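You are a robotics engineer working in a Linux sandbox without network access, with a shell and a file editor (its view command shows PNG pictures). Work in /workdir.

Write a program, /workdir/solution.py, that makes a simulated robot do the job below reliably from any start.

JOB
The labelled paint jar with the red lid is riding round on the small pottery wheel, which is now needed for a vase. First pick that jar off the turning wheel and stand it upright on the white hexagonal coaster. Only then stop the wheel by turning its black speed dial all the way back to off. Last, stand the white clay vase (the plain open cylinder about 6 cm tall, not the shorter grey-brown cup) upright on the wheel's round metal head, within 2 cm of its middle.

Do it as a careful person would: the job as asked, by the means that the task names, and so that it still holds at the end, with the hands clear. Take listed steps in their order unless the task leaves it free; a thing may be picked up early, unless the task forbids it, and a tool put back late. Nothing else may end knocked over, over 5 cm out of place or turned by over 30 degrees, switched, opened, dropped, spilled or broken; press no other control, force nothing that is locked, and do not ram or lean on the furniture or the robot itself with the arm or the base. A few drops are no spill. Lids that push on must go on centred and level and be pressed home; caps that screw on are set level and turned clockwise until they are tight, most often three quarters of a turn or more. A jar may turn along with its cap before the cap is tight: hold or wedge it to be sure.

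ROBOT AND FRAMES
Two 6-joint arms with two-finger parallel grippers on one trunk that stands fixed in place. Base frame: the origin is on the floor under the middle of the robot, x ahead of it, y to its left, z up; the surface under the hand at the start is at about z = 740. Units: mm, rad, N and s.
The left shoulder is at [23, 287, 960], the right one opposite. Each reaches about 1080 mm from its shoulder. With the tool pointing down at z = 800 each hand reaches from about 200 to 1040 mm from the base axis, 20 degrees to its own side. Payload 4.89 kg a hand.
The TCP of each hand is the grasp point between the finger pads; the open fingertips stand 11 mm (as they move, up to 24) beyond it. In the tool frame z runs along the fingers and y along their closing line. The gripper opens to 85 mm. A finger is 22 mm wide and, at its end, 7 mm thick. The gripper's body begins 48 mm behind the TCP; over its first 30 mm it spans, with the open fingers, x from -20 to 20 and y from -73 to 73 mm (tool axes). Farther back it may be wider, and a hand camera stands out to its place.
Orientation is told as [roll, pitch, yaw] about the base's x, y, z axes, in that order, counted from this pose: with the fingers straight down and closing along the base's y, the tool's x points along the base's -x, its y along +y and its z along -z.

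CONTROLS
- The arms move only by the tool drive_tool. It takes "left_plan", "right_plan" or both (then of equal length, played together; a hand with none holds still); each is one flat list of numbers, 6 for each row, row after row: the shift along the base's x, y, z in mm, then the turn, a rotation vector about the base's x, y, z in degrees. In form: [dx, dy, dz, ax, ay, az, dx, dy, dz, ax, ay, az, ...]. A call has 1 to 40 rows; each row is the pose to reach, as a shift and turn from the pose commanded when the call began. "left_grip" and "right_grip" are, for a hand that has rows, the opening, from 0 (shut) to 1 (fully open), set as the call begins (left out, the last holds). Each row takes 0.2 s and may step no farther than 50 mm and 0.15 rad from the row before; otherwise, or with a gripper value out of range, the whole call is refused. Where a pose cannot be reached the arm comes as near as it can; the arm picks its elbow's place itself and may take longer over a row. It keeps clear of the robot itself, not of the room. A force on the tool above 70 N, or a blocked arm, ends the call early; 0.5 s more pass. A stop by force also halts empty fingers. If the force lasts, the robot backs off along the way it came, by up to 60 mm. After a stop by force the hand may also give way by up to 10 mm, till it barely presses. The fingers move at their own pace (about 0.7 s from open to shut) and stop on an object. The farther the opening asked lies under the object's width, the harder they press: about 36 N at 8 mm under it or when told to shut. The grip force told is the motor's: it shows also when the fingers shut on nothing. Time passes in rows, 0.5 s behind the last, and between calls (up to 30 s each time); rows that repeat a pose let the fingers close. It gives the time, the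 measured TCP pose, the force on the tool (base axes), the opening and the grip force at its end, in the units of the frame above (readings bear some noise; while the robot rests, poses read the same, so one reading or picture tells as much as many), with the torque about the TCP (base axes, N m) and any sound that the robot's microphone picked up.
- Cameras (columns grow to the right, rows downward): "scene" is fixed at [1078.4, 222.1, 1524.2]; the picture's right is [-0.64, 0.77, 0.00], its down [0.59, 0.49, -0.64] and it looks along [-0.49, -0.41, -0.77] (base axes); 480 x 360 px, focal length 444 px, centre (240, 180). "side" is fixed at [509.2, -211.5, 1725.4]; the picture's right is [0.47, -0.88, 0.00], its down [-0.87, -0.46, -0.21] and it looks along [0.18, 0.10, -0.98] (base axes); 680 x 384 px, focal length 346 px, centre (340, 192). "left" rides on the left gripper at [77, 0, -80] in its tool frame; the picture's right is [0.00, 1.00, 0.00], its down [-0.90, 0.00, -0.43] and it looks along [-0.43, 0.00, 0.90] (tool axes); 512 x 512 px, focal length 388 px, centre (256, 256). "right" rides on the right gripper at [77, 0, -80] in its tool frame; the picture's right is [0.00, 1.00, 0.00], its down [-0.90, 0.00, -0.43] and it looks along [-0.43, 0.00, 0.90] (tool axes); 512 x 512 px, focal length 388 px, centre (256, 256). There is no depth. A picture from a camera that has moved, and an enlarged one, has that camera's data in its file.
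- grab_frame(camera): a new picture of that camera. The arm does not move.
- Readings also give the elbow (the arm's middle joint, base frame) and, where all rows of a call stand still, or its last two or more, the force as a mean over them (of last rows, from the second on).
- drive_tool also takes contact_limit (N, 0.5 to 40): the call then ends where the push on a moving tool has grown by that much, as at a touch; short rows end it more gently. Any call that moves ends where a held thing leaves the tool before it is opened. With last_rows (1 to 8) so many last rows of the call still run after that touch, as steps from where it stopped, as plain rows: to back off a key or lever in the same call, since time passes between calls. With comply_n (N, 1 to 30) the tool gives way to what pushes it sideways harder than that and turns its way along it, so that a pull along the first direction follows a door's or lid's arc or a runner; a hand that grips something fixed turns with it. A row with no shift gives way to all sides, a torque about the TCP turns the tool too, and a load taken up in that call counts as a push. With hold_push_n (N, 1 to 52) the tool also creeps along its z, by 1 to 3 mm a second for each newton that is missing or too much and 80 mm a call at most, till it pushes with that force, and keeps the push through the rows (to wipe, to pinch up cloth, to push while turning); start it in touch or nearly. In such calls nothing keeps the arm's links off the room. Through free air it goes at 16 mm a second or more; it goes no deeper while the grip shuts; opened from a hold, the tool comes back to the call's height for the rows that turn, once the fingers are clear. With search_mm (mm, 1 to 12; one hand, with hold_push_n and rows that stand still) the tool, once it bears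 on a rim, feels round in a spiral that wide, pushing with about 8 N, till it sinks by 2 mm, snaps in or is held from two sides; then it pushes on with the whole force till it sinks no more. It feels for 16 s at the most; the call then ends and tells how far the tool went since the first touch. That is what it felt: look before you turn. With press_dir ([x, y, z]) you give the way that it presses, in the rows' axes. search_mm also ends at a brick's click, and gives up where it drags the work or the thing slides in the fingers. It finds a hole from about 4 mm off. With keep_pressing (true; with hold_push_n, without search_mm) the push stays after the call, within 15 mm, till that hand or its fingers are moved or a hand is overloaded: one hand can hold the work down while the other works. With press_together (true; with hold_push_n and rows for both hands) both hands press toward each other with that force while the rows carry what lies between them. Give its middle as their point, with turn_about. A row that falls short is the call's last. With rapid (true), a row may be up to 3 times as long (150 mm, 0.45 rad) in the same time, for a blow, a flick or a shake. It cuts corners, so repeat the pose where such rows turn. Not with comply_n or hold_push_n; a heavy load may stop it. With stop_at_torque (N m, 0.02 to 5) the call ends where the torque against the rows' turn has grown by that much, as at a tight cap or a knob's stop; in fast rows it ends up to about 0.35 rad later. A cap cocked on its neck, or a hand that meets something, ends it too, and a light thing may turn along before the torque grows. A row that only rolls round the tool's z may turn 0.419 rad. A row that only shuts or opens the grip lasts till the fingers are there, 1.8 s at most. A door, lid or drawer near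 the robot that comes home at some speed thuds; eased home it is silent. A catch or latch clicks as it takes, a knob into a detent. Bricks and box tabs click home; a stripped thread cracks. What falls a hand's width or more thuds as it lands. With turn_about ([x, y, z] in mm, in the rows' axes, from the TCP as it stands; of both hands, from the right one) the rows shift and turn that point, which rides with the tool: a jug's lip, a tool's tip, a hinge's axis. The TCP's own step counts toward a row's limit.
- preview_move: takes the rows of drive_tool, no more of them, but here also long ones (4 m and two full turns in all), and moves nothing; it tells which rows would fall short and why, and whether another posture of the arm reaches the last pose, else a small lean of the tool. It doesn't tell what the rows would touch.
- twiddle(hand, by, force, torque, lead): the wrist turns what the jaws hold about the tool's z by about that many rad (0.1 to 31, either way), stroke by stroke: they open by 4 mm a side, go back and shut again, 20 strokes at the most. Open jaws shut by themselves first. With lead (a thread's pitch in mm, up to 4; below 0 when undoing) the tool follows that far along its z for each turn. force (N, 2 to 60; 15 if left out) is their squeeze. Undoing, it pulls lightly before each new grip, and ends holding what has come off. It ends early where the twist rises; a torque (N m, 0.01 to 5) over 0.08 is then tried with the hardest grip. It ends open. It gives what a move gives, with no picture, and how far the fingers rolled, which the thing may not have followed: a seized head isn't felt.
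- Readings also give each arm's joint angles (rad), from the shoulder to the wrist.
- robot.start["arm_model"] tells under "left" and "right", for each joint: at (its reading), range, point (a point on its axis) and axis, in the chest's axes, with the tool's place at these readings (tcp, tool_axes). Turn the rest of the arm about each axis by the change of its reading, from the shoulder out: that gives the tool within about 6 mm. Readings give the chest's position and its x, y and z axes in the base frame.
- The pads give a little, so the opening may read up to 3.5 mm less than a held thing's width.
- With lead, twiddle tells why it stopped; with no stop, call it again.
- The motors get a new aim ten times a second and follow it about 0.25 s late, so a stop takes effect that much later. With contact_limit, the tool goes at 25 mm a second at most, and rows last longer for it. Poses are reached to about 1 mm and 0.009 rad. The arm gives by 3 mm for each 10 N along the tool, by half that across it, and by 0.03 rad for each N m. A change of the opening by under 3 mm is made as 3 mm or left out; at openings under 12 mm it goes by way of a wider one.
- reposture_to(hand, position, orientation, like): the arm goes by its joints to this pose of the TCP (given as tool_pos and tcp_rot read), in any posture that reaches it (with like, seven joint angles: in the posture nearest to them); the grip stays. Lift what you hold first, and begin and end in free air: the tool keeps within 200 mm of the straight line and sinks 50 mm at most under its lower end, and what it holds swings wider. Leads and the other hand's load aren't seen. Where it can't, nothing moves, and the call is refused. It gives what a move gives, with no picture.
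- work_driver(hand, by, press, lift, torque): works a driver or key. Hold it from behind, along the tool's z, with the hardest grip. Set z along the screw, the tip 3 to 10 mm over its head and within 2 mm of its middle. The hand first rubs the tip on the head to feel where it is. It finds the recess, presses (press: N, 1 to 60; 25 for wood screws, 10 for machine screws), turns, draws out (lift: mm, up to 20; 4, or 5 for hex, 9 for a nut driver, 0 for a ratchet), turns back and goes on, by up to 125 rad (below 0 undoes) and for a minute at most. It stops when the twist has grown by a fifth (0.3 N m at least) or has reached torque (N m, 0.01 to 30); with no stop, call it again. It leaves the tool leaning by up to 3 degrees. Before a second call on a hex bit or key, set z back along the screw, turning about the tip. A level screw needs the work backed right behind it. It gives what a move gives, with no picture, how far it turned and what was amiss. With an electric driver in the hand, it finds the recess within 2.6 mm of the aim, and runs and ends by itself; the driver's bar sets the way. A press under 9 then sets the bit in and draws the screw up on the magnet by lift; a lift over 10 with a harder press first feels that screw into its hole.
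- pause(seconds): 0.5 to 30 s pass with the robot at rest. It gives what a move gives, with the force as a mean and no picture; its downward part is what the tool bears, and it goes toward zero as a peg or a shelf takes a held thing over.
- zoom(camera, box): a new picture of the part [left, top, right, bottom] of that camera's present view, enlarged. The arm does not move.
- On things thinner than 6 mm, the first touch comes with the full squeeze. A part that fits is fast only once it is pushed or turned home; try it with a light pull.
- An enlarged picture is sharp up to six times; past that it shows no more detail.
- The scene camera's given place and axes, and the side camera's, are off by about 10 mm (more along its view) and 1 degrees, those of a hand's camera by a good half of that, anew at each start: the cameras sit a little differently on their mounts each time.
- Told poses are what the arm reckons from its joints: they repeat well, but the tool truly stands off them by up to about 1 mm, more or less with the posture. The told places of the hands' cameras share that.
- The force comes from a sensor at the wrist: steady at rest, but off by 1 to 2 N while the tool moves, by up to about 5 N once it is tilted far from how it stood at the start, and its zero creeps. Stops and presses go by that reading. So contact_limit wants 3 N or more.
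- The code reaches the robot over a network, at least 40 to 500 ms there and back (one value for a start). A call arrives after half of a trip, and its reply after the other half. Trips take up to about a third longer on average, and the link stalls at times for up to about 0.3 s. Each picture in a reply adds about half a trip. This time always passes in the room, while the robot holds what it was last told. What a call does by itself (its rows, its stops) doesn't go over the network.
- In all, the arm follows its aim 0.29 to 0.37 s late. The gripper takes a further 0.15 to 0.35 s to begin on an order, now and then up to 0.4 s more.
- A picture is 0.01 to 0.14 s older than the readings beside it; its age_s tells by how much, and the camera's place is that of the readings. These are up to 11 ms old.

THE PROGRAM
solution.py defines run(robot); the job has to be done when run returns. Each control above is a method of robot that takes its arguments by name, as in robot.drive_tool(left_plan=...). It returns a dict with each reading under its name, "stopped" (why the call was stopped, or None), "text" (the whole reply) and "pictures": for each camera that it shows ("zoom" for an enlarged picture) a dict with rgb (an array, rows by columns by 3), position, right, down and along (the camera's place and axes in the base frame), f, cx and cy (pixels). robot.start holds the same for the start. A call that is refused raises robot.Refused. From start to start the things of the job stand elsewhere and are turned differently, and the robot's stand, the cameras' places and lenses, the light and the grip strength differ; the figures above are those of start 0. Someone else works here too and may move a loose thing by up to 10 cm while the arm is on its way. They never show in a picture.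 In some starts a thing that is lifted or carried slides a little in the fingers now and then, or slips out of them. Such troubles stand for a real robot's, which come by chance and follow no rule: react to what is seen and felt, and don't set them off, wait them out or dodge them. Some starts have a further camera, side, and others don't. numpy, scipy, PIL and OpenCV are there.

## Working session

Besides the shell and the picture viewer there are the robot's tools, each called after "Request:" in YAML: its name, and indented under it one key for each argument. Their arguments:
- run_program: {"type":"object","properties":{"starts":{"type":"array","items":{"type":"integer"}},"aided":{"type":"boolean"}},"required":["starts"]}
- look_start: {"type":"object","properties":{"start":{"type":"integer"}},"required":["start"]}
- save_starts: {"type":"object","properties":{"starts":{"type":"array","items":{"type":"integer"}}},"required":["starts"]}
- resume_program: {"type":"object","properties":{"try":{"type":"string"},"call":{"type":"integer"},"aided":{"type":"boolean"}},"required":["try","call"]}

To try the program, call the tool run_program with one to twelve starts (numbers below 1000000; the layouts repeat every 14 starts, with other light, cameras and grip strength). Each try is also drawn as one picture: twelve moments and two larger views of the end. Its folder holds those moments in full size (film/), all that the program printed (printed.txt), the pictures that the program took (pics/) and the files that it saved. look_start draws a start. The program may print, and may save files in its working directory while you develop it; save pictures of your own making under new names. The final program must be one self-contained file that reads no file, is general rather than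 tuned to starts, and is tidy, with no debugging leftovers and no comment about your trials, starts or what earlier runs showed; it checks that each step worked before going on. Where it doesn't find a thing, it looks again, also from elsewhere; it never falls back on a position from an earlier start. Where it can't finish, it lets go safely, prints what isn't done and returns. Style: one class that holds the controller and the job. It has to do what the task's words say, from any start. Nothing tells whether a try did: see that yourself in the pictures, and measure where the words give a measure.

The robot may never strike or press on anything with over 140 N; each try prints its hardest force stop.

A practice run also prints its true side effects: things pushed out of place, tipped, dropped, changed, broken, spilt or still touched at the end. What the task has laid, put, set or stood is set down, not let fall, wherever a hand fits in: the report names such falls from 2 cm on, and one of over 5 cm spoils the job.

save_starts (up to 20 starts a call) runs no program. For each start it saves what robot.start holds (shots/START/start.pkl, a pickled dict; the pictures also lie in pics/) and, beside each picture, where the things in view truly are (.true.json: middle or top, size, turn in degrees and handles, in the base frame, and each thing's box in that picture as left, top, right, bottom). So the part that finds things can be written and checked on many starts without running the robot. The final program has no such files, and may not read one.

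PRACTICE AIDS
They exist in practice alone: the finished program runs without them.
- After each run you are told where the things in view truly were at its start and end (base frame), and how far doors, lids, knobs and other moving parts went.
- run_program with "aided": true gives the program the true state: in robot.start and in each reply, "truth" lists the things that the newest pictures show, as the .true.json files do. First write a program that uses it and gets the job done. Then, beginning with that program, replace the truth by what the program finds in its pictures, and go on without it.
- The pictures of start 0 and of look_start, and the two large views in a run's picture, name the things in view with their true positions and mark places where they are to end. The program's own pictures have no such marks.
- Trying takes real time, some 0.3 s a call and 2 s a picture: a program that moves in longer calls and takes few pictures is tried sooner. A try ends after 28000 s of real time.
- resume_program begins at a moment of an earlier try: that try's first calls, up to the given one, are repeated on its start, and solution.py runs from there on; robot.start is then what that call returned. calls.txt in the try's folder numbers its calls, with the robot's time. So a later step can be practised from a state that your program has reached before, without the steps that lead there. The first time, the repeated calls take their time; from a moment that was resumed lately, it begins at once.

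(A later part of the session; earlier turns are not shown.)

```bash
cd /workdir; sed -n 330,660p dev/final.py
```

```text
    @staticmethod
    def facing(view, centres, normals):
        return (view["place"] - centres) @ normals.T > 0

    def calibrate(self, hand, picture):
        """Find how the camera sits on its mount from the edges of the open fingers."""
        if self.mounts[hand][2] > 0.85:
            return
        edges = [((9.65, 43.8, 9.6), (9.65, 48.4, 9.6), 12), ((-6, 42.8, 11), (6, 42.8, 11), 14),
                 ((-11, 42.8, -23), (-11, 42.8, 4), 24), ((11, 49.45, 5), (11, 49.45, -24), 20),
                 ((11, 44.8, -26.4), (11, 48.4, -26.4), 6)]
        points = np.vstack([np.linspace(a, b, count) for a, b, count in edges])
        tangents = np.vstack([np.tile(np.subtract(b, a), (count, 1)) for a, b, count in edges])
        points, tangents = (np.vstack([half, half * [1, -1, 1]]) for half in (points, tangents))
        view = dict(self.make_view(hand, picture), place=LENS_PLACE, axes=LENS_AXES)

        def mounted(error):
            return dict(view, place=LENS_PLACE + error[:3],
                        axes=LENS_AXES @ Rotation.from_rotvec(error[3:], degrees=True).as_matrix())

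        def outline(error):
            pixels, ahead = self.project(mounted(error), np.array([points, points + 0.1 * tangents]))
            return pixels, unit(ahead - pixels)[:, ::-1] * [1, -1]

        shifts = combinations(*[np.arange(-21, 21.1, 1.5)] * 3)
        pixels, across = self.project(view, points[::2] - shifts[:, None]), 3.5 * outline(np.zeros(6))[1][::2]
        contrast = np.linalg.norm(self.read(view, pixels + across) - self.read(view, pixels - across), axis=-1)
        seen = np.isfinite(contrast)
        votes = self.vote(contrast / 0.5, seen) * (seen.mean(1) > 0.55)
        for _ in range(4):
            shift = shifts[votes.argmax()]
            votes[np.linalg.norm(shifts - shift, axis=1) < 3.5] = 0
            error, quality = self.fit_outline(view, outline, np.r_[shift, 0, 0, 0], np.repeat([6, 0.6], 3))
            if quality > self.mounts[hand][2]:
                self.mounts[hand] = (mounted(error)["place"], mounted(error)["axes"], quality)

    def fit_outline(self, view, outline, guess, spread):
        """Adjust an outline's parameters to the picture's edges; also gives the share of it that lies on them."""
        values = guess
        for reach in (7, 4, 3, 2):
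            pixels, normals = outline(values)
            offsets = np.arange(-reach - 0.5, reach + 0.6, 0.25)
            profile = np.exp(self.read(view, pixels[:, None] + offsets[:, None] * normals[:, None]) / 2)
            contrast = np.nan_to_num(np.linalg.norm(profile[:, 4:] - profile[:, :-4], axis=2))
            edges = pixels + offsets[contrast.argmax(1) + 2, None] * normals
            clear = contrast.max(1) > 0.025

            def misfit(trial):
                return ((outline(trial)[0] - edges) * normals).sum(1)[clear]

            values = least_squares(lambda trial: np.r_[misfit(trial), (trial - guess) / spread], values,
                                   loss="cauchy", f_scale=max(0.5, reach / 5)).x
        seen = np.isfinite(profile).all(axis=(1, 2)).sum()
        return values, (np.abs(misfit(values)) < 1).sum() / max(seen, 0.6 * len(pixels))

    # ---- What the things look like: each score samples a margin inside and outside the thing's outline ----

    def score_jar(self, view, centres, margin):
        out = heading(np.arange(0, 360, 18.0))
        inner = self.sample(view, centres, np.vstack([(25.7 - margin) * out, 10 * out[::4]]))
        outer = self.sample(view, centres, (25.7 + margin) * out)
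        near = self.facing(view, centres, out)
        far_edge = self.vote((redness(inner[:, :20]) - redness(outer)) / 0.2, ~near)
        whole_edge = self.vote(np.abs(inner[:, :20] - outer).max(-1) / 0.2)
        return 0.85 * np.minimum(self.vote(redness(inner) / 0.2), far_edge) + 0.15 * whole_edge

    def coaster_step(self, view, centres, inner, outer, out):
        """The vote for white at the inner points and none at the outer ones, and the share of them that is in view."""
        foot = (TOP["coaster"] - BENCH) * self.facing(view, centres, out)[..., None] * UP
        step = self.sample(view, centres, inner) - self.sample(view, centres, outer - foot)
        seen = np.isfinite(step[..., 0])
        return self.vote(np.minimum(step[..., 2] / 0.12, (step[..., 2] - step[..., 0]) / 0.08), seen), seen.mean(1)

    def score_coaster(self, view, centres, margin):
        scores = []
        for turn in np.arange(0, 60, 3 * margin):
            sides = np.repeat(np.arange(0, 360, 60.0), 3) + turn
            out = heading(sides)
            edge = 33.5 * out + np.tile([-13, 0, 13], 6)[:, None] * heading(sides + 90)
            vote, seen = self.coaster_step(view, centres, edge - margin * out, edge + margin * out, out)
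            scores.append(vote * np.minimum(seen / 0.55, 1))
        return np.max(scores, 0)

    def score_corners(self, view, centre):
        """High for a hexagon, which reaches farther at its corners than at its sides; low for a round coaster."""
        scores = []
        for turn in np.arange(0, 60, 3.0):
            sides = np.repeat(np.arange(0, 360, 60.0), 2) + turn
            out, corners = heading(sides), heading(sides + np.tile([-30, 30], 6))
            scores.append(self.coaster_step(view, grid(centre, 2, 0.5), 36.3 * corners, 35.3 * out, out)[0])
        return np.max(scores)

    def score_vase(self, view, centres, margin):
        out = heading(np.arange(0, 360, 20.0))
        rim = self.sample(view, centres, 20.8 * out)
        hole = self.sample(view, centres, (18.3 - margin) * out)
        outer = self.sample(view, centres, (23.5 + margin) * out)
        ring = self.vote((rim - hole).mean(-1) / 0.15)
        far_edge = self.vote(np.abs(rim - outer).max(-1) / 0.12, ~self.facing(view, centres, out))
        return (0.75 * ring + 0.25 * far_edge) * whiteness(rim)

    def score_wheel(self, view, centres, margin):
        out = heading(np.arange(0, 360, 10.0))
        head, pan = (self.sample(view, centres, (radius - margin) * out + rise * UP)
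                     - self.sample(view, centres, (radius + margin) * out + rise * UP)
                     for radius, rise in ((RADIUS["wheel"], 0), (PAN_RADIUS, PAN_TOP - TOP["wheel"])))
        return 0.6 * self.vote(head[..., 0] / 0.15) + 0.4 * self.vote(np.abs(pan).max(-1) / 0.15)

    def score_dial(self, view, centres, margin):
        out = heading(np.arange(0, 360, 10.0))
        near = self.facing(view, centres, out)
        foot = (TOP["dial"] - HOUSING_TOP) * near[..., None] * UP
        inner = self.sample(view, centres, (RADIUS["dial"] - margin) * out - foot)
        outer = self.sample(view, centres, (RADIUS["dial"] + margin) * out - foot)
        dark = self.vote(-self.sample(view, centres, 9 * out[::3])[..., 0] / 0.3)
        return 0.8 * self.vote((outer - inner)[..., 0] / 0.5, near | (out @ self.front(centres[0]) > 0)) + 0.2 * dark

    @staticmethod
    def surface(view, name, tops, axis, angles, depths, swell=0.0):
        """Points on the side of the jar or the vase; angles count round its axis from where it faces the camera."""
        toward = unit(np.cross(np.cross(axis, view["place"] - tops), axis))
        out = heading(angles)[..., :2] @ np.stack([toward, np.cross(axis, toward)], 1)
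        return tops[:, None] + (np.interp(depths, *PROFILE[name]) + swell)[:, None] * out - depths[:, None] * axis

    def ring(self, view, name, tops, axis, depth):
        """The colours across the near side of the jar or the vase, at one depth under its top."""
        points = self.surface(view, name, tops, axis, np.linspace(-50, 50, 7), np.full(7, depth))
        return self.read(view, self.project(view, points))

    def silhouette(self, view, name, tops, axis, swell):
        """The colours along the top, the foot and the flanks of the jar or the vase."""
        length, sight = PROFILE[name][0][-1], view["place"] - tops
        above, beside = (sight @ axis)[:, None], np.linalg.norm(np.cross(sight, axis), axis=1, keepdims=True)
        arc, ones, depths = np.linspace(-60, 60, 6), np.ones(6), np.array([3, 10, 27, 36, 45, 54])
        flank = np.degrees(np.arccos(np.minimum(RADIUS[name] / beside, 1))) * ones
        far_foot = (above < -length) & (name == "jar")  # The vase's underside is no whiter than the bench.
        angles = np.hstack([arc + 180 * (above > 0), arc + 180 * far_foot, flank, -flank])
        depths = np.r_[-swell * ones, (length + swell) * ones, depths, depths]
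        return self.read(view, self.project(view, self.surface(view, name, tops, axis, angles, depths, swell)))

    def score_held_jar(self, view, tops):
        lid, gap, collar, neck, foot, below = (redness(self.ring(view, "jar", tops, UP, depth))
                                               for depth in (11.6, 14, 16.3, 19.2, 55.5, 59))
        return self.vote(np.hstack([(lid - gap) / 0.3, (collar - np.maximum(gap, neck)) / 0.3, (foot - below) / 0.15]))

    def score_body(self, view, name, tops, axis, margin):
        inner, outer = (self.silhouette(view, name, tops, axis, swell) for swell in (-margin, margin))
        step = inner - outer
        if name == "vase":
            whiter = np.maximum(step[..., 2] / 0.15, (step[..., 2] - step[..., 0]) / 0.06)
            sides = self.vote(whiter.reshape(-1, 4, 6))
            body = np.hstack([self.ring(view, name, tops, axis, depth) for depth in (6, 31, 56)])
            return (sides.mean(1) + sides.min(1)) / 2 * whiteness(body)
        upper, lower, neck = (redness(self.ring(view, name, tops, axis, depth)) for depth in (3, 10, 21))
        lid = self.vote(np.hstack([upper, lower, np.minimum(upper, lower) - neck]) / 0.2)
        return (lid + self.vote(np.abs(step).max(-1) / 0.2 - 0.3)) / 2

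    def score_lid(self, view, middle, axis):
        """Above zero if the axis points to the jar's lid, judged by the end that is in view."""
        sight = unit(view["place"] - middle)
        facing, across = sight @ axis, unit(np.cross(axis, sight))
        ends = grid(middle + np.sign(facing) * HEIGHT["jar"] / 2 * axis, 2, 1.0)
        out = heading(np.arange(0, 360, 20.0))[:, :2] @ np.array([across, np.cross(axis, across)])
        return facing ** 3 * self.vote((redness(self.sample(view, ends, 14 * out)) - 0.33) / 0.2).mean()

    def front(self, point):
        return heading(bearing(point - self.places["wheel"]))

    def search(self, view, name, cells, count=1):
        """The best matches for a thing among the cells, as (score, place)."""
        score = getattr(self, "score_" + name)
        cells = cells[self.shows(view, cells)]
        if not len(cells):
            return [(0.0, None)]
        scores = np.concatenate([score(view, part, 3.2) for part in np.array_split(cells, len(cells) // 4000 + 1)])
        matches = []
        for _ in range(count):
            peak = cells[scores.argmax()]
            scores[apart(cells, peak) < 35] = -1
            near = grid(peak, 4.5, 0.5)
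            rough, sharp = score(view, near, 3.2), score(view, near, 1.5)
            both = rough + sharp
            matches.append((rough.max(), near[both > both.max() - 0.03].mean(0)))
        return sorted(matches, key=lambda match: -match[0])

    def search_body(self, views, name, middles, axes, margin):
        """The best match for a thing that may rest any way up: the score, its middle and its axis."""
        scores = np.mean([[self.score_body(view, name, middles + HEIGHT[name] / 2 * axis, axis, margin)
                           for axis in axes] for view in views], 0)
        axis, middle = np.unravel_index(scores.argmax(), scores.shape)
        return scores.max(), middles[middle], axes[axis]

    def pointer_angle(self, view, dial):
        """The bearing of the white line on the dial's bar, and how clearly it shows."""
        angles = np.arange(0, 360, 1.0)
        line = np.linspace(5, 12, 8)[:, None, None] * heading(angles)
        centres = grid(at_height(dial, DIAL_BAR_TOP), 1.5, 0.5)
        middle, left, right = (self.sample(view, centres, (line + side * heading(angles + 90)).reshape(-1, 3))[..., 1]
                               for side in (0, 2.2, -2.2))
        contrast = np.nan_to_num(middle - np.maximum(left, right)).reshape(len(centres), len(line), -1).mean(1)
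        weights = np.maximum(contrast - 0.85 * contrast.max(), 0).sum(0)
        return bearing(weights @ heading(angles)), contrast.max()

    # ---- Finding things ----

    def levelled(self, name, points):
        """The points at the height that the thing's top has if it stands there."""
        heights = np.full(points.shape[:-1], TOP.get(name, BENCH))
        if name in HEIGHT and "dial" in self.places:
            front = self.front(self.places["dial"])
            offsets = (points - self.places["dial"]) @ np.column_stack([front, np.cross(UP, front)])
            heights[(np.abs(offsets) < HOUSING_HALF).all(-1)] = HOUSING_TOP
            for support in ("coaster", "wheel"):
                heights[apart(points, self.places[support]) < RADIUS[support] - 4] = TOP[support]
        return points + (heights + HEIGHT.get(name, 0) - points[..., 2])[..., None] * UP

    def viewpoint(self, hand, point, height, azimuth=None, least_slant=12, radius=np.inf):
        """The cost, the hand and a pose at this height that looks at the point as steeply as the reach allows."""
        outward = self.outward(hand, point)
        azimuth = outward if azimuth is None else outward + wrap(azimuth - outward)
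        poses = combinations([0], [0], [0], azimuth + np.arange(-90, 91, 10), np.arange(least_slant - AIM, 50, 3))
        axes = tool_axes(poses)
        lens, sight = axes @ LENS_PLACE, axes @ [-np.sin(np.radians(AIM)), 0, np.cos(np.radians(AIM))]
        poses[:, :3] = point - lens - sight * ((point[2] - height - lens[:, 2]) / sight[:, 2])[:, None]
        cost = poses[:, 4] + 0.4 * np.abs(poses[:, 3] - azimuth) + (0 if hand == self.hand else 15)
        twist = np.abs(poses[:, 3] - outward)
        cost[(self.slack(hand, poses) < 15) | (twist > 100) | (np.hypot(*poses[:, :2].T) > radius)] = np.inf
        return cost.min(), hand, poses[cost.argmin()]

    def look_at(self, point, height, **wishes):
        """Aim a hand's camera at the point; gives its view, or None if no hand gets there."""
        cost, hand, pose = cheapest(self.viewpoint(hand, point, height, **wishes) for hand in HANDS)
        if np.isinf(cost):
            return None
        self.use(hand)
        self.travel(hand, pose, opening=FULL_OPENING)
        return self.take_view(hand)

    def spot(self, view, name, point, half=SEARCH_HALF):
        """Note the thing's place if the view clearly shows it at the point, or all of it somewhere round there."""
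        cells = self.levelled(name, grid(point, half, 3.0))
        whole = self.shows(view, cells[:, None] + RADIUS[name] * heading(np.arange(0, 360, 45.0))).all(1)
        for score, place in self.search(view, name, cells[whole | (apart(cells, point) < 15)], count=2):
            if score > SURE[name] and (name != "coaster" or self.score_corners(view, place) > SURE["corners"]):
                self.places[name] = place
                return True
        return False

    def hints(self, name):
        """Rough places for a thing in the wide views, best first. The wheel gives itself away by the red lid."""
        cells = self.levelled(name, grid(np.array([700.0, 100.0, 0.0]), 700, 3.0))
        if name == "wheel":
            name, cells = "jar", cells + HEIGHT["jar"] * UP
        matches = [match for view in self.overviews for match in self.search(view, name, cells, count=3)]
        return [place for score, place in sorted(matches, key=lambda match: -match[0])[:6] if score > POSSIBLE]

    def where_to_look(self, name):
        """The last known place, the hints, new hints with the arms out of the way, then the bench piece by piece."""
        if name in self.places:
            yield self.places[name]
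        else:
            yield from self.hints(name)
        self.park(self.hand or "left")
        self.overviews = [self.take_view(camera) for camera in self.wood if camera not in HANDS]
        yield from self.hints(name)
        for x, side in ((400, 1), (620, -1), (840, 1), (1060, -1)):
            yield from (np.array([x, y, 0.0]) for y in np.arange(-400, 701, 220)[::side])

    def views_of(self, name):
        """Views to look for a thing in, with the points they aim at: a close one where it last was, then high ones."""
        if name in self.places:
            point = self.places[name]
            view = self.look_at(point, max(point[2] + 120, CROSSING_HEIGHT))
            if view:
                yield view, point
        tried = []
        for point in self.where_to_look(name):
            if all(apart(point, other) > 60 for other in tried):
                tried.append(point)
                view = self.look_at(self.levelled(name, point), SURVEY_HEIGHT, radius=SURVEY_RADIUS)
                if view:
                    yield view, point

    def find(self, name):
        if not any(self.spot(view, name, point) for view, point in self.views_of(name)):
            raise RuntimeError(f"the {name} was not found")

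    def find_fallen(self, view, name, point):
        """If the view suggests that the thing has fallen near the point, measure its middle and axis from two sides."""
        middles = self.levelled(name, grid(point, SEARCH_HALF + 40, 4.0)) - HEIGHT[name] / 2 * UP
        axes = np.vstack([heading(np.arange(0, 360, 15.0)), UP, -UP])
        score, middle, axis = self.search_body([view], name, middles[self.shows(view, middles)], axes, 4)
        if score < POSSIBLE:
            return None
        slanted = (self.look_at(middle, 1000, azimuth=bearing(axis) + end, least_slant=40) for end in (0, 180))
        views = list(filter(None, slanted))
        if len(views) < 2 or score > 0.85:
            views.append(view)
        for half, lean in ((24, 0.25), (9, 0.12), (4, 0.05), (2, 0)):
            middles = middle + combinations(*[np.linspace(-half, half, 11)] * 3)
            middles = middles[middles[:, 2] > BENCH + RADIUS[name] - 5]
            score, middle, axis = self.search_body(views, name, middles, axes, 2.4 + half / 15)
            if score < (LIKELY if lean else SURE[name + " body"]):
                return None
            if name == "jar" and sum(self.score_lid(view, middle, axis) for view in views) < 0:
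                axis = -axis
            axes = unit(axis + np.unique(combinations(*[[-lean, 0, lean]] * 3), axis=0))
            if name == "vase":
                axes = np.vstack([axes, -axes])
        axis = np.sign(axis[2]) * UP if abs(axis[2]) > 0.7 else heading(bearing(axis))
        self.places[name] = middle + (HEIGHT[name] / 2 if axis[2] else RADIUS[name]) * UP
        return middle, axis

    def locate(self, name):
        """Find the jar or the vase; gives the view that shows it and, unless it is upright, its middle and axis."""
        for view, point in self.views_of(name):
            if self.spot(view, name, point):
                return view, None
            fallen = apart(point, self.places[name]) < ROLL and self.find_fallen(view, name, point)
            if fallen:
                return view, None if fallen[1] @ UP > 0.5 else fallen
        raise RuntimeError(f"the {name} was not found")

    def read_dial(self):
        """Measure the dial's place; gives how far it has to turn, anticlockwise from above, to be off."""
        wheel, known = self.places["wheel"], self.places.get("dial")
        toward = bearing(wheel - known) if known is not None else np.mean([self.outward(hand, wheel) for hand in HANDS])
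        cells = grid(at_height(wheel, TOP["dial"]), 120, 2.0)
        cells = cells[np.abs(apart(cells, wheel) - DIAL_DISTANCE) < 8]
        for azimuth in toward + np.array([0, -35, 35, -70, 70]):
            point = at_height(wheel - 90 * heading(azimuth), TOP["dial"])
```

```bash
cd /workdir; sed -n 660,1000p dev/final.py; cat dev/tail.py; cat dev/exp32.py; cat dev/exp26.py; cat dev/exp28.py
```

```text
            point = at_height(wheel - 90 * heading(azimuth), TOP["dial"])
            view = self.look_at(point, CROSSING_HEIGHT + 20, azimuth=azimuth, least_slant=25)
            score, dial = self.search(view, "dial", cells)[0] if view else (0, None)
            if score > SURE["dial"]:
                close = self.take_close_view(self.hand, view, dial, 40)
                dial = self.search(close, "dial", grid(dial, 4, 1.0))[0][1]
                angle, clarity = self.pointer_angle(close, dial)
                if clarity > 0.3:
                    self.places["dial"] = dial
                    return wrap(bearing(wheel - dial) + DIAL_OFF - angle)
        raise RuntimeError("the dial was not found")

    def free_spot(self, name, cost_of):
        """The least costly bare piece of bench in front of the wheel to stand a thing on."""
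        front = self.front(self.places["dial"])
        offsets = combinations([220, 280, 340], np.arange(-240, 241, 60)) @ np.array([front, np.cross(UP, front)])
        spots = [spot for spot in self.levelled(name, self.places["wheel"] + offsets)
                 if min(apart(spot, place) for place in self.places.values()) > 110]
        costs = [cost_of(spot) for spot in spots]
        for cost, spot in sorted(zip(costs, spots), key=lambda choice: choice[0]):
            view = self.look_at(spot, SURVEY_HEIGHT) if np.isfinite(cost) else None
            if view:
                red, green, blue = self.sample(view, grid(at_height(spot, BENCH), 50, 4.0), 0)[:, 0].T
                wooden = (np.abs(blue - red) < 0.15) & (np.abs(green - np.median(green)) < 0.35)
                if wooden.mean() > 0.97 and np.median(green) > -0.5:
                    return spot
        raise RuntimeError(f"no hand can bring the {name} to its place")

    # ---- Picking up and setting down ----

    def grip_pose(self, hand, name, place, tilt, twists=range(-95, 96, 5)):
        """The cost of the best pose with this tilt that holds a thing whose top is at the place, and that pose."""
        azimuths = self.outward(hand, place) + np.array(twists)
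        poses = combinations(*(place - GRIP_DEPTH[name] * UP)[:, None], azimuths, [tilt])
        stages = [poses, shifted(poses, up=30), shifted(poses, back=HOVER["back"]), shifted(poses, **HOVER)]
        cost = self.strain(hand, stages, FULL_OPENING, but=name)
        return cost.min(), poses[cost.argmin()]

    def plan(self, name, source, target):
        """The cost, the hand and its poses to take a thing that stands at the source and stand it at the target."""
        choices = []
        for hand in HANDS:
            for tilt in np.arange(LEAST_TILT[name], 56, 2.5):
                taking, start = self.grip_pose(hand, name, source, tilt)
                setting, end = self.grip_pose(hand, name, target, tilt)
                choices.append((taking + setting, hand, start, end))
        return cheapest(choices)

    def fallen_grips(self, hand, name, middle, axis):
        """The poses that take a fallen thing by its sides or by its ends, each with its cost and the width it grips."""
        outward, girth = self.outward(hand, middle), 2 * RADIUS[name]
        if axis[2]:
            poses = combinations(*middle[:, None], outward + np.arange(-90, 91, 15), [40, 50])
            ways = [(shifted(poses, back=OFF_AXIS), girth, 0)]
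        else:
            # A thing that lies higher than the bench lies among others, and has most likely rolled against one.
            crowded = 1500 * (middle[2] > BENCH + RADIUS[name] + 4)
            grips = [(HEIGHT[name] / 2 - GRIP_DEPTH[name], 0, girth, crowded), (20, 0, girth, crowded + 50),
                     (0, 90, HEIGHT[name], 0)]
            ways = [(combinations(*(middle + along * axis + OFF_AXIS * UP)[:, None],
                                  outward + wrap(bearing(axis) - outward + np.array([turn, turn + 180])),
                                  np.arange(-65, 56, 10)), width, extra) for along, turn, width, extra in grips]
        for poses, width, extra in ways:
            costs = extra + self.strain(hand, [poses, shifted(poses, up=70)], width + PLAY, but=name, least_gap=-12)
            yield from ((cost, hand, pose, width) for cost, pose in zip(costs, poses) if cost < np.inf)

    def plan_raising(self, name, axis, grips, target):
        """The best of the grips to stand a fallen thing at the target, or else to lay it there crosswise."""
        laid = target + (GRIP_DEPTH[name] + RADIUS[name] + OFF_AXIS - HEIGHT[name]) * UP
        choices = [(np.inf,)]
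        for cost, hand, start, width in grips:
            ahead = round(heading(start[3]) @ axis)
            if ahead and abs(start[4] + 90 * ahead) < 70:
                setting, end = self.grip_pose(hand, name, target, start[4] + 90 * ahead)
            else:
                twists = (-80, 80) if ahead or axis[2] else (-10, 10)
                setting, end = self.grip_pose(hand, name, laid, start[4] + 90 * axis[2], twists)
                cost += 1000
            choices.append((cost + setting, hand, start, end, width))
        return cheapest(choices)

    def holds(self):
        return 40 < self.opening(self.hand) < 70

    def circles(self, name):
        return name == "jar" and self.places[name][2] > TOP["wheel"] + HEIGHT[name] / 2

    def let_go(self):
        """Open the fingers and draw the hand back and up."""
        self.set_opening(self.hand, FULL_OPENING)
        self.held = None
        pose = self.pose(self.hand)
        self.move(self.hand, [shifted(pose, back=10, up=40), shifted(pose, **HOVER)], step=20)

    def grasp(self, name, way, width, play=PLAY, step=5.0):
        """Bring the fingers round a thing along the way, with this step on its last leg; grip it and lift it."""
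        hand = self.hand
        self.failed_grips.append(way[-1])
        if (self.move(hand, way[:-1], step=5, opening=width + play, contact_limit=8)
                or self.move(hand, way[-1:], step=step, contact_limit=8)):
            self.move(hand, [shifted(self.pose(hand), up=2)])
        if np.linalg.norm((self.pose(hand) - way[-1])[:3]) < 15:
            self.set_opening(hand, 0)
        pose, opening = self.pose(hand), self.opening(hand)
        if self.holds() and opening < width + 4:
            self.held, self.failed_grips = name, []
            self.move(hand, [shifted(pose, up=30)], step=10)
            if self.opening(hand) > opening - 1.4:
                return True
            if self.holds():
                self.put_back(name, pose)
        self.let_go()
        return False

    def put_back(self, name, pose):
        """Lower a thing that has slid in the fingers; on the turning wheel, onto the middle, where it stays put."""
        if self.circles(name):
            self.seat(self.take_view(self.hand))
            shift = np.r_[(self.places["wheel"] - self.places[name])[:2], 0, 0, 0]
            self.move(self.hand, [self.pose(self.hand) + shift], step=3)
            pose = pose + shift
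        self.lower(pose)

    def last_look(self, name, pose):
        """How far a standing thing or the wheel is seen to be from its noted place; None if it is not there."""
        view, expected = self.take_view(self.hand), self.places[name]
        rises = np.arange(-6, 22, 1.5) if name in HEIGHT else [0]
        offsets = combinations(np.arange(-9, 10, 3), rises) @ np.array([heading(pose[3] + 90), UP])
        if name == "jar":  # Seen at so low an angle the lid's top may glare, so the jar's side is matched.
            middle = expected - HEIGHT[name] / 2 * UP
            score, seen, _ = self.search_body([view], name, middle + offsets, [UP], 2.4)
            return seen - middle if score > SURE["jar body"] else None
        score, seen = self.search(view, name, expected + offsets)[0]
        return seen - expected if score > LIKELY else None

    def pick(self, name, hand, pose):
        """Check that a standing thing, or the wheel that it circles on, is still in its place, and grasp it."""
        circling = self.circles(name)
        self.use(hand)
        if not self.travel(hand, shifted(pose, **HOVER), opening=FULL_OPENING):
            return False
        error = self.last_look("wheel" if circling else name, pose)
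        if error is None:
            return False
        pose[:3] += error / 2
        if not circling:
            return self.grasp(name, [shifted(pose, up=40), pose], 2 * RADIUS[name])
        # The fingers creep in from outside the jar's circle, so that each round nudges it toward the wheel's middle.
        outside = shifted(pose, back=apart(self.places[name], self.places["wheel"]) + 45)
        way = [shifted(outside, up=50), outside, shifted(pose, back=3)]
        return self.grasp(name, way, 2 * RADIUS[name], FUNNEL_PLAY, step=0.3)

    def seat(self, view):
        """Measure where the held jar's top is; gives how far that lies ahead of the TCP and above it."""
        pose = self.pose(self.hand)
        axes = np.array([heading(pose[3]), UP])
        offsets = combinations(np.arange(-30, 31, 1.0), GRIP_DEPTH["jar"] + np.arange(-42, 9, 0.5))
        tops = pose[:3] + offsets @ axes
        scores = self.score_held_jar(view, tops) + self.score_body(view, "jar", tops, UP, 0.8) / 2
        offset = offsets[scores > scores.max() - 0.02].mean(0)
        self.places["jar"] = pose[:3] + offset @ axes
        return offset

    def check_coaster(self, view):
        """Whether the view shows the coaster round the jar's foot, or beside it, in which case its place is noted."""
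        view, point = self.without(view, "jar"), self.places["coaster"]
        return self.spot(view, "coaster", point, 120) or self.search(view, "coaster", point[None])[0][0] > LIKELY

    def aim_jar(self, pose):
        """Correct the pose over the coaster for where that now lies and for how the jar sits in the fingers."""
        view = self.take_view(self.hand)
        ahead, above = self.seat(view)
        self.check_coaster(view)
        cost, aim = self.grip_pose(self.hand, "jar", self.places["coaster"] + HEIGHT["jar"] * UP, pose[4])
        return shifted(aim if np.isfinite(cost) else pose, back=ahead, up=GRIP_DEPTH["jar"] - above)

    def carry(self, pose):
        """Bring the held thing over the pose, unless it is close by; gives whether it is still held."""
        for _ in range(3):
            near = np.linalg.norm(pose - self.pose(self.hand)) < 80
            if near or not self.holds() or self.travel(self.hand, shifted(pose, up=50)):
                return self.holds()
        raise RuntimeError(f"the {self.held} could not be carried to its place")

    def lower(self, pose):
        self.move(self.hand, [pose], step=1.6, contact_limit=4)

    def set_down(self, name, pose):
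        """Carry the held thing to the pose, lower it until it touches and let go."""
        if self.carry(pose) and name == "jar" and apart(pose[:3], self.places["coaster"]) < 1:
            pose = self.aim_jar(pose)
        if self.carry(pose):
            if not self.move(self.hand, [shifted(pose, up=25), shifted(pose, up=12)], step=5, contact_limit=6):
                self.lower(shifted(pose, up=-45))
        self.places[name] = self.levelled(name, self.pose(self.hand)[:3])
        self.let_go()

    def stand_up(self, name, middle, axis):
        """Bring a thing that has fallen over to a bare piece of bench and, if the grip allows, stand it up there."""
        grips = [grip for hand in HANDS for grip in self.fallen_grips(hand, name, middle, axis)]
        target = self.free_spot(name, lambda spot: self.plan_raising(name, axis, grips, spot)[0])
        _, hand, start, end, width = self.plan_raising(name, axis, grips, target)
        self.use(hand)
        if self.travel(hand, shifted(start, up=70)) and self.grasp(name, [shifted(start, up=45), start], width):
            self.set_down(name, end)

    def bring(self, name, target):
        """Move a standing thing to the target, or part of the way if no single grip reaches both places."""
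        source = self.places["wheel"] + HEIGHT[name] * UP if self.circles(name) else self.places[name]
        cost, hand, start, end = self.plan(name, source, target)
        if np.isinf(cost):
            stop = self.free_spot(name, lambda via: self.plan(name, source, via)[0] + self.plan(name, via, target)[0])
            _, hand, start, end = self.plan(name, source, stop)
        if self.pick(name, hand, start):
            self.set_down(name, end)

    def is_on(self, view, name, support):
        point = self.places[support]
        if name == "jar" and apart(self.places[name], point) < 60 and not self.check_coaster(view):
            for azimuth in self.outward(self.hand, point) + np.array([80, -80, 0]):
                view = self.look_at(point, SURVEY_HEIGHT, azimuth=azimuth)
                if view and self.check_coaster(view):
                    break
        return apart(self.places[name], self.places[support]) < TOLERANCE[name]

    def transfer(self, name, support):
        """Work on a thing until a picture shows it upright on the middle of its support."""
        for _ in range(TRIES):
            view, fallen = self.locate(name)
            if fallen:
                self.stand_up(name, *fallen)
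            elif self.is_on(view, name, support):
                return
            else:
                self.bring(name, self.places[support] + HEIGHT[name] * UP)
        raise RuntimeError(f"the {name} is not on the middle of the {support}")

    # ---- The dial ----

    def dial_poses(self, azimuths, tilts):
        """Poses with the fingertips astride the dial's bar, leaning away from the wheel's pan."""
        poses = combinations(*self.places["dial"][:, None], azimuths, tilts)
        axes = tool_axes(poses)
        poses[:, :3] += (3.5 - 11 * axes[:, 2, :1]) * UP - self.fingertip(8) * axes[..., 2]
        return shifted(poses, back=5)

    def turn_dial(self, turn):
        off = bearing(self.places["wheel"] - self.places["dial"]) + DIAL_OFF
        tilts = np.arange(25, 56, 2.5)
        stages = [self.dial_poses([azimuth], tilts) for azimuth in np.linspace(off - turn, off, 5)]
        stages.append(shifted(stages[0], back=30, up=40))
        costs = np.array([self.strain(hand, stages, 12, but="dial") for hand in HANDS])
        if np.isinf(costs.min()):
            raise RuntimeError("no hand can turn the dial")
        side, choice = np.unravel_index(costs.argmin(), costs.shape)
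        hand = HANDS[side]
        self.use(hand)
        if self.travel(hand, stages[-1][choice], opening=24):
            if not self.move(hand, [stages[0][choice]], step=4, contact_limit=6):
                self.set_opening(hand, 0)
                azimuths = np.r_[np.arange(off - turn, off - 10, 4), np.arange(off - min(turn, 8), off + 3, 1.5)]
                self.follow(hand, self.dial_poses(azimuths, [tilts[choice]]), stop_at_torque=0.3)
                self.set_opening(hand, 15)
            self.move(hand, [shifted(self.pose(hand), back=35, up=35)], step=10)

    def stop_wheel(self):
        for _ in range(TRIES):
            turn = self.read_dial()
            if turn < 4:
                return
            self.turn_dial(turn)
        raise RuntimeError("the dial is not at off")

    # ---- The job ----

    def move_jar(self):
        for name in ("vase", "coaster", "wheel"):
            self.find(name)
        self.read_dial()
        self.find("wheel")
        self.places["jar"] = self.places["wheel"] + HEIGHT["jar"] * UP
        self.transfer("jar", "coaster")

    def run(self):
        steps = [("standing the jar on the coaster", self.move_jar),
                 ("stopping the wheel", self.stop_wheel),
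                 ("standing the vase on the wheel", lambda: self.transfer("vase", "wheel")),
                 ("the last check of the jar", lambda: self.transfer("jar", "coaster"))]
        try:
            while steps:
                steps[0][1]()
                steps.pop(0)
        except (RuntimeError, self.robot.Refused) as reason:
            print(f"Not done: {', '.join(text for text, _ in steps)} ({reason}).")
        if self.held:
            pose = self.pose(self.hand)
            self.lower(shifted(pose, up=BENCH - pose[2]))
            self.let_go()
        self.park(self.hand or "left")


def run(robot):
    WheelJob(robot).run()

# ================= dev wrapper =================
import pickle, time, traceback, builtins
LOG=open('log.txt','w')
def print(*a):
    builtins.print(*a,file=LOG,flush=True)
    if str(a[0]).startswith(('RESULT','Traceback','Not done')): builtins.print(*a)
np.set_printoptions(suppress=True, precision=1, linewidth=200)
NAMES={'jar':'red paint jar','vase':'dry clay vase','coaster':'hexagonal clay coaster','dial':'wheel speed dial','wheel':'top of the wheel head'}
class Spy:
    def __init__(s,robot):
        s._r=robot; s.start=robot.start; s.Refused=robot.Refused; s.truth={}; s.n=0; s.note(robot.start)
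    def note(s,o):
        for t in o.get('truth') or []:
            old=s.truth.get(t['name']); s.truth[t['name']]=t
            if old and t['name'] not in ('wheel head','red paint jar lid','paper towel','art brush') and ('centre' in t or 'top' in t):
                a,b=(np.array(x.get('centre') or x.get('top')) for x in (old,t))
                W=s.truth.get('top of the wheel head')
                if t['name']=='red paint jar' and W and abs(b[2]-872)<2 and t.get('tilt',0)<2:
                    ra,rb=(apart(x,np.array(W['top'])) for x in (a,b))
                    if abs(ra-rb)>1.5 or rb<13: print(f'      TRUTH orbit {rb:.1f}')
                elif np.linalg.norm(a-b)>3 or abs(old.get('tilt',0)-t.get('tilt',0))>2 or abs(old.get('now',0)-t.get('now',0))>0.5:
                    print('      TRUTH',t['name'],b,'tilt',t.get('tilt'),'now',t.get('now'))
    def __getattr__(s,k):
        def call(**kw):
            o=getattr(s._r,k)(**kw); s.n+=1
            if k=='drive_tool':
                h='left' if 'left_plan' in kw else 'right'
                ex={a:round(b,2) for a,b in kw.items() if not a.endswith('plan')}
                R=Rotation.from_euler('xyz',o[h+'_tcp_rot']).as_matrix()@FINGERS_DOWN; az=wrap(bearing(R[:,1])-90); tl=np.degrees(np.arctan2(R[:,2]@heading(az),-R[2,2]))
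                print(f"  #{s.n} t={o['time_s']:.1f} {h[0]} rows={len(kw[h+'_plan'])//6} {ex} ->",np.r_[o[h+'_tool_pos'],az,tl],'F',np.array(o[h+'_ft_force']),'T',[round(x,2) for x in o[h+'_torque']],'open',o[h+'_opening'],o[h+'_grip_force'],(o['stopped'] or '').split(';')[0],' '.join(l for l in o['text'].split('\n') if 'sound' in l.lower() or 'heard' in l.lower()))
            else: print(f'  #{s.n}',k,kw)
            s.note(o); return o
        return call
class Dev(WheelJob):
    saved=[]
    def true(self,name):
        t=self.robot.truth.get(NAMES[name]); return None if t is None else np.array(t.get('centre') or t.get('top'))
    def __init__(self,robot):
        self.saved=[]; super().__init__(robot)
    def make_view(self,camera,picture):
        v=super().make_view(camera,picture); v['id']=len(self.saved)
        self.saved.append(dict(camera=camera,jpg=cv2.imencode('.png',picture['rgb'])[1],wood=self.wood[camera],searches=[],n=self.robot.n,held=getattr(self,'held',None),pose=self.pose(camera) if camera in HANDS else None,truth=dict(self.robot.truth),**{k:v[k] for k in('f','centre','place','axes')}))
        return v
    def search(self,view,name,cells,count=1):
        m=super().search(view,name,cells,max(count,2)); t=self.true(name)
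        self.saved[view['id']]['searches'].append((name,cells.mean(0),np.ptp(cells[:,0])/2,m,t))
        print('    search',name,'z',round(m[0][1][2]) if m[0][1] is not None else 0,[(round(float(a),2),None if b is None else b[:2].round(1).tolist()) for a,b in m],'err',None if t is None or m[0][1] is None else (m[0][1]-t)[:2])
        return m[:count]
    def search_body(self,views,name,*a):
        m=super().search_body(views,name,*a); t=self.true(name); print('    body',name,[v['id'] for v in views],round(float(m[0]),2),m[1],round(bearing(m[2])),m[2][2],'err',None if t is None else m[1]-t); return m
    def seat(self,view):
        r=super().seat(view); t=self.true(self.held); p=self.pose(self.hand)
        print('    seat',r,'err',None if t is None else np.array([heading(p[3]),UP])@(self.places[self.held]-t-[0,0,33.4 if self.held=='jar' else 31.5])); return r
    def pointer_angle(self,view,dial):
        a,c=super().pointer_angle(view,dial); print(f"    pointer to turn {wrap(bearing(self.places['wheel']-dial)+60-a):.1f} clarity {c:.2f}"); return a,c
    def calibrate(self,hand,picture):
        q=self.mounts[hand][2]; super().calibrate(hand,picture)
        if q!=self.mounts[hand][2]: print('    mount',hand,self.mounts[hand][0]-LENS_PLACE,round(self.mounts[hand][2],2))
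def traced(name):
    def f(self,*a,**k):
        print(name,*[x for x in a if not isinstance(x,dict) and not callable(x)]); r=getattr(WheelJob,name)(self,*a,**k)
        if r is not None and not isinstance(r,dict): print('  =',name,r)
        return r
    setattr(Dev,name,f)
for _n in ['find','read_dial','turn_dial','let_go','pick','set_down','stop_wheel','park','free_spot','transfer','stand_up','find_fallen','aim_jar']:
    if hasattr(WheelJob,_n): traced(_n)
def run(robot):
    j=Dev(Spy(robot))
    try: j.run()
    except RuntimeError as e: print('Not done',e)
    except Exception: print(traceback.format_exc())
    pickle.dump(j.saved,open('views.pkl','wb'))

def run(robot):
    j=WheelJob.__new__(WheelJob); j.robot=robot; j.state=robot.start; j.held=None
    st=pickle.loads(bytes.fromhex('800495ed060000000000007d94288c0961726d5f6d6f64656c947d94288c046c656674947d94288c026174945d942847bfb606b7aa25d8d8473fd06e6d9be4cd75470000000000000000473ff8b1b9b66f9336473ffcce11dbca9692473ff91b90ea9e6eeb47bfb4ddd6e04c0592658c0572616e6765945d94285d942847c007bc89f40a2878474007bc89f40a2878655d942847bffa8769ec2ce465473fff46bce8533b10655d9428470000000000000000470000000000000000655d9428473fa1dfb9389b5200474006e612839042d9655d942847bff26e43aa79bbae4740130f1a9fbe76c9655d942847c007bc89f40a2878474007bc89f40a2878655d942847c0086f44912988904740086f449129889065658c05706f696e74945d94285d942847404e00000000000047407a400000000000470000000000000000655d9428474051f9999999999a474071a80000000000470000000000000000655d9428474051f9999999999a474071a80000000000470000000000000000655d942847406503333333333347407a64cccccccccd474079b1999999999a655d942847408123333333333347407c71999999999a4740741e6666666666655d94284740817b333333333347407489999999999a4740741e6666666666655d942847408498000000000047407510000000000047406bbccccccccccd65658c0461786973945d94285d942847000000000000000047000000000000000047bff0000000000000655d942847bfb604189374bc6a473fefe1b089a02752470000000000000000655d9428470000000000000000470000000000000000470000000000000000655d942847bfb604189374bc6a473fefe1b089a02752470000000000000000655d9428473fb604189374bc6a47bfefe1b089a02752470000000000000000655d9428473fefe1b089a02752473fb604189374bc6a473f1a36e2eb1c432d655d942847bf2a36e2eb1c432d473f5a36e2eb1c432d473ff000000000000065658c06736c69646573945d942889898989898989658c03746370945d94284740849800000000004740750ccccccccccd474053f9999999999a658c09746f6f6c5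f61786573945d94285d942847bff000000000000047bf72d77318fc504847bf2a36e2eb1c432d655d942847bf72d77318fc5048473ff000000000000047bf5a36e2eb1c432d655d9428473f2a36e2eb1c432d47bf5a36e2eb1c432d47bff00000000000006565758c057269676874947d942868055d9428473fd18c5436b8f9b1473fbd441355475a32470000000000000000473ff929dc725c3dee473ffb003eea209aaa473ff922b1704ff434473fd1898b2e9ccb7d6568075d94285d942847c007bc89f40a2878474007bc89f40a2878655d942847bffa8769ec2ce465473fff46bce8533b10655d9428470000000000000000470000000000000000655d9428473fa1dfb9389b5200474006e612839042d9655d942847bff26e43aa79bbae4740130f1a9fbe76c9655d942847c007bc89f40a2878474007bc89f40a2878655d942847c0086f44912988904740086f4491298890656568105d94285d942847404e00000000000047c07a400000000000470000000000000000655d942847403699999999999a47c071f33333333333470000000000000000655d942847403699999999999a47c071f33333333333470000000000000000655d942847405a33333333333347c07901999999999a47407a633333333333655d942847407df9999999999a47c0726b33333333334740778ccccccccccd655d942847407bd3333333333347c0658ccccccccccd4740778ccccccccccd655d9428474080ec000000000047c0622ccccccccccd4740714ccccccccccd656568195d94285d9428470000000000000000470000000000000000473ff0000000000000655d942847bfd154c985f06f69473feecd9e83e425af470000000000000000655d9428470000000000000000470000000000000000470000000000000000655d942847bfd154c985f06f69473feecd9e83e425af470000000000000000655d9428473fd154c985f06f6947bfeecd9e83e425af470000000000000000655d942847bfeecd9e83e425af47bfd154c985f06f6947bf3a36e2eb1c432d655d9428473f3a36e2eb1c432d47000000000000000047bff0000000000000656568225d9428898989898989896568245d9428474080eccccccccccd47c0622ccccccccccd474060d9999999999a6568265d94285d942847bff000000000000047bf33a92a3055326147bf3a36e2eb1c432d655d942847bf33a92a30553261473ff0000000000000470000000000000000655d9428473f3a36e2eb1c432d47000000000000000047bff0000000000000656575758c0e636865737420706f736974696f6e945d9428473fb999999999999a47bfb999999999999a47408e00000000000065752e'));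 robot.start.update(st)
    j.arms={h:j.measure_arm(h) for h in HANDS}
    def say(t): builtins.print(t,' | '.join(l for l in j.state['text'].split('\n') if not any(k in l for k in ('force','torque','chest','opening','time_s')))[:1100])
    say('start')
    j.travel('left',PARKED['left']); say('park left')
    j.travel('right',PARKED['right']); say('park right')

class Drop(Dev):
    """practice only: let the thing fall in mid carry, again and again"""
    todo=None
    def carry(self,pose):
        name=self.held
        if self.todo==name and self.holds():
            self.todo=None; hand=self.hand; p=self.pose(hand); h=max(CARRY_HEIGHT,p[2])
            a=shifted(p,up=h-p[2]); b=shifted(pose,up=h-pose[2]); L=apart(a[:3],b[:3])
            d=self.rng.uniform(*self.span[name]); print('INJECT',name,round(d),'of',round(L))
            self.move(hand,[a,a+(b-a)*min(d/L,0.9)]) or self.move(hand,[a+(b-a)*min((d+60)/L,1)],opening=2*RADIUS[name]+self.rng.uniform(3,12))
            self.set_opening(hand,0)
        return super().carry(pose)
    def run(self):
        self.rng=np.random.default_rng(int(self.robot.start['left_tool_pos'][0]*10)+SEED)
        self.span={'jar':(75,125),'vase':(20,120)}
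        self.todo='jar'; self.move_jar(); print('RESULT jar',self.true('jar'),self.true('coaster'))
        for k in range(LOOPS):
            self.bring('jar',self.places['wheel']+HEIGHT['jar']*UP+np.array([8,0,0]))
            self.todo='jar'; self.transfer('jar','coaster'); print('RESULT jar',self.true('jar'),self.true('coaster'))
        self.stop_wheel(); self.todo='vase'; self.transfer('vase','wheel'); print('RESULT vase',self.true('vase'),self.true('wheel'))
        self.park(self.hand)
SEED,LOOPS=0,0
def run(robot):
    j=Drop(Spy(robot))
    try: j.run()
    except RuntimeError as e: print('Not done',e)
    except Exception: print(traceback.format_exc())
    pickle.dump(j.saved,open('views.pkl','wb'))

def run(robot):
    j=WheelJob(robot); rng=np.random.default_rng(int(robot.start['left_tool_pos'][0]*10)); bad=0; n=0
    for k in range(260):
        pt=np.array([rng.uniform(250,700),rng.uniform(-450,850),770.])
        cost,hand,pose=cheapest(j.viewpoint(h,pt,1030,azimuth=rng.uniform(-180,180),least_slant=rng.choice([12,40])) for h in HANDS)
        if np.isinf(cost) or np.hypot(*pose[:2])>800 or pose[0]>700: continue
        j.use(hand); a=j.pose(hand); n+=1
        if not j.travel(hand,pose) or abs(wrap(j.pose(hand)[3]-pose[3]))>3:
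            bad+=1; print('FAIL',hand,a,'->',pose,'at',j.pose(hand),'slack',j.slack(hand,j.pose(hand)),j.state['stopped'],j.state[hand+'_joint angles'],j.state['text'][:150].replace('\n',' '))
            j.park(hand)
            if np.linalg.norm(j.pose(hand)[:3]-PARKED[hand][:3])>10: print('STUCK',j.pose(hand)); break
    print('RESULT',n,bad)
```

Request:
resume_program:
  try: "034_start71"
  call: 175
  aided: true

```text
start 71: the program ran to its end; ended at 428 s after 2 calls; force stops 0; side effects: dry vase tipped; dry vase was dropped, not set down; red paint was dropped, not set down; dry clay vase was let fall 13 cm into its place; picture: runs/036_start71/film.png
truly, at the start (base frame, mm): red paint jar middle [1003.0, -36.0, 872.0], turned 121.0 degrees; hexagonal clay coaster middle [503.0, -34.0, 743.0], turned 120.0 degrees; wheel speed dial middle [937.0, 25.0, 794.0], turned to 60.0 degrees (shut 0.0, open 120.0); dry clay vase middle [970.0, 308.0, 771.0], turned 97.0 degrees; top of the wheel head top [1011.0, -49.0, 842.0], turned 131.0 degrees; unpainted clay star middle [758.0, -229.0, 752.0], turned -135.0 degrees; water sprayer trigger middle [979.0, -250.0, 920.0], turned to -0.0 degrees (shut 0.0, open 20.0); water jug middle [891.0, -332.0, 812.0], turned 115.0 degrees; round clay coaster middle [619.0, -230.0, 743.0], turned -135.0 degrees; water bowl middle [750.0, -417.0, 768.0], turned -135.0 degrees; damp clay bowl middle [808.0, -171.0, 762.0], turned -135.0 degrees; clay roller middle [591.0, -406.0, 765.0], turned -135.0 degrees; lump of soft clay middle [533.0, -343.0, 766.0]; ware board middle [778.0, -134.0, 744.0], turned -135.0 degrees; canvas board middle [548.0, -364.0, 746.0], turned -135.0 degrees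; damp clay cup middle [866.0, -109.0, 774.0], turned -135.0 degrees
truly, at the end (base frame, mm): red paint jar middle [501.0, -36.0, 777.0], turned 113.0 degrees; hexagonal clay coaster middle [503.0, -34.0, 743.0], turned 120.0 degrees; wheel speed dial middle [937.0, 25.0, 794.0], turned to 0.0 degrees (shut 0.0, open 120.0); dry clay vase middle [999.0, 268.0, 771.0], turned -131.0 degrees; top of the wheel head top [1011.0, -49.0, 842.0], turned -110.0 degrees; clay roller middle [591.0, -406.0, 765.0], turned -135.0 degrees; water bowl middle [750.0, -417.0, 768.0], turned -135.0 degrees; art brush middle [811.0, -589.0, 866.0], turned -117.0 degrees; lump of soft clay middle [533.0, -343.0, 766.0]; art brush middle [840.0, -571.0, 864.0], turned -40.0 degrees; art brush middle [822.0, -592.0, 866.0], turned -85.0 degrees; art brush middle [838.0, -584.0, 866.0], turned -37.0 degrees; canvas board middle [548.0, -364.0, 746.0], turned -135.0 degrees; wooden modelling spatula middle [670.0, -482.0, 742.0], turned -45.0 degrees; water jug middle [891.0, -332.0, 812.0], turned 115.0 degrees; sanding sponge middle [294.0, -615.0, 753.0]
truly, parts that move: wheel speed dial turns from 0 (shut) to 120 (open) degrees: 60 at the start, 0 to 60 on the way, 0 at the end; water sprayer trigger turns from 0 (shut) to 20 (open) degrees: -0 at the start, -0 to -0 on the way, -0 at the end
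start left_tool_pos: [661.8, -373.1, 1054.6] | left_tcp_rot: [0.002, -0.564, -1.269] | left_joint angles: [0.719, 1.223, 0.0, 0.07, 1.789, 1.29, -0.478] | left_elbow: [355.9, 151.9, 1103.8] | right_tool_pos: [280.4, -528.6, 1030.8] | right_tcp_rot: [-0.004, -0.394, 2.238] | right_joint angles: [-0.997, -0.428, 0.0, 2.138, 1.316, 1.602, 3.056] | right_elbow: [-30.1, -268.1, 1347.1] | right hand out of reach, approached as far as the arm can: row 6 (row 6: joint 6 at its end (1 is at the shoulder); short by 7.0 mm and 0.052 rad) | right joints allow a turn about the tool's z of: [0.0, -6.109]
park left left_tool_pos: [661.0, -371.4, 1062.5] | left_tcp_rot: [0.004, -0.564, -1.269] | left_joint angles: [0.717, 1.23, 0.0, 0.037, 1.763, 1.29, -0.478] | left_elbow: [357.1, 151.0, 1102.0] | left hand out of reach, approached as far as the arm can: row 1 (row 1: joint 3 at its end (1 is at the shoulder); short by 10.0 mm and 0.0 rad) | right_tool_pos: [280.2, -528.6, 1030.8] | right_tcp_rot: [-0.004, -0.394, 2.238] | right_joint angles: [-0.998, -0.429, 0.0, 2.138, 1.316, 1.602, 3.054] | right_elbow: [-30.0, -268.0, 1346.0] | left joints allow a turn about the tool's z of: [2.443, -3.491]
park right left_tool_pos: [661.0, -371.5, 1062.7] | left_tcp_rot: [0.004, -0.564, -1.269] | left_joint angles: [0.717, 1.239, 0.0, 0.019, 1.752, 1.29, -0.478] | left_elbow: [358.1, 150.9, 1099.0] | right_tool_pos: [279.8, -529.3, 1089.6] | right_tcp_rot: [-0.005, -0.396, 2.231] | right_joint angles: [-1.004, -0.44, 0.0, 1.993, 1.159, 1.6, 3.058] | right_elbow: [-30.9, -264.1, 1344.1] | right hand out of reach, approached as far as the arm can: row 4 (row 4: joint 6 at its end (1 is at the shoulder); short by 5.0 mm and 0.052 rad) | right joints allow a turn about the tool's z of: [0.0, -6.109]
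```

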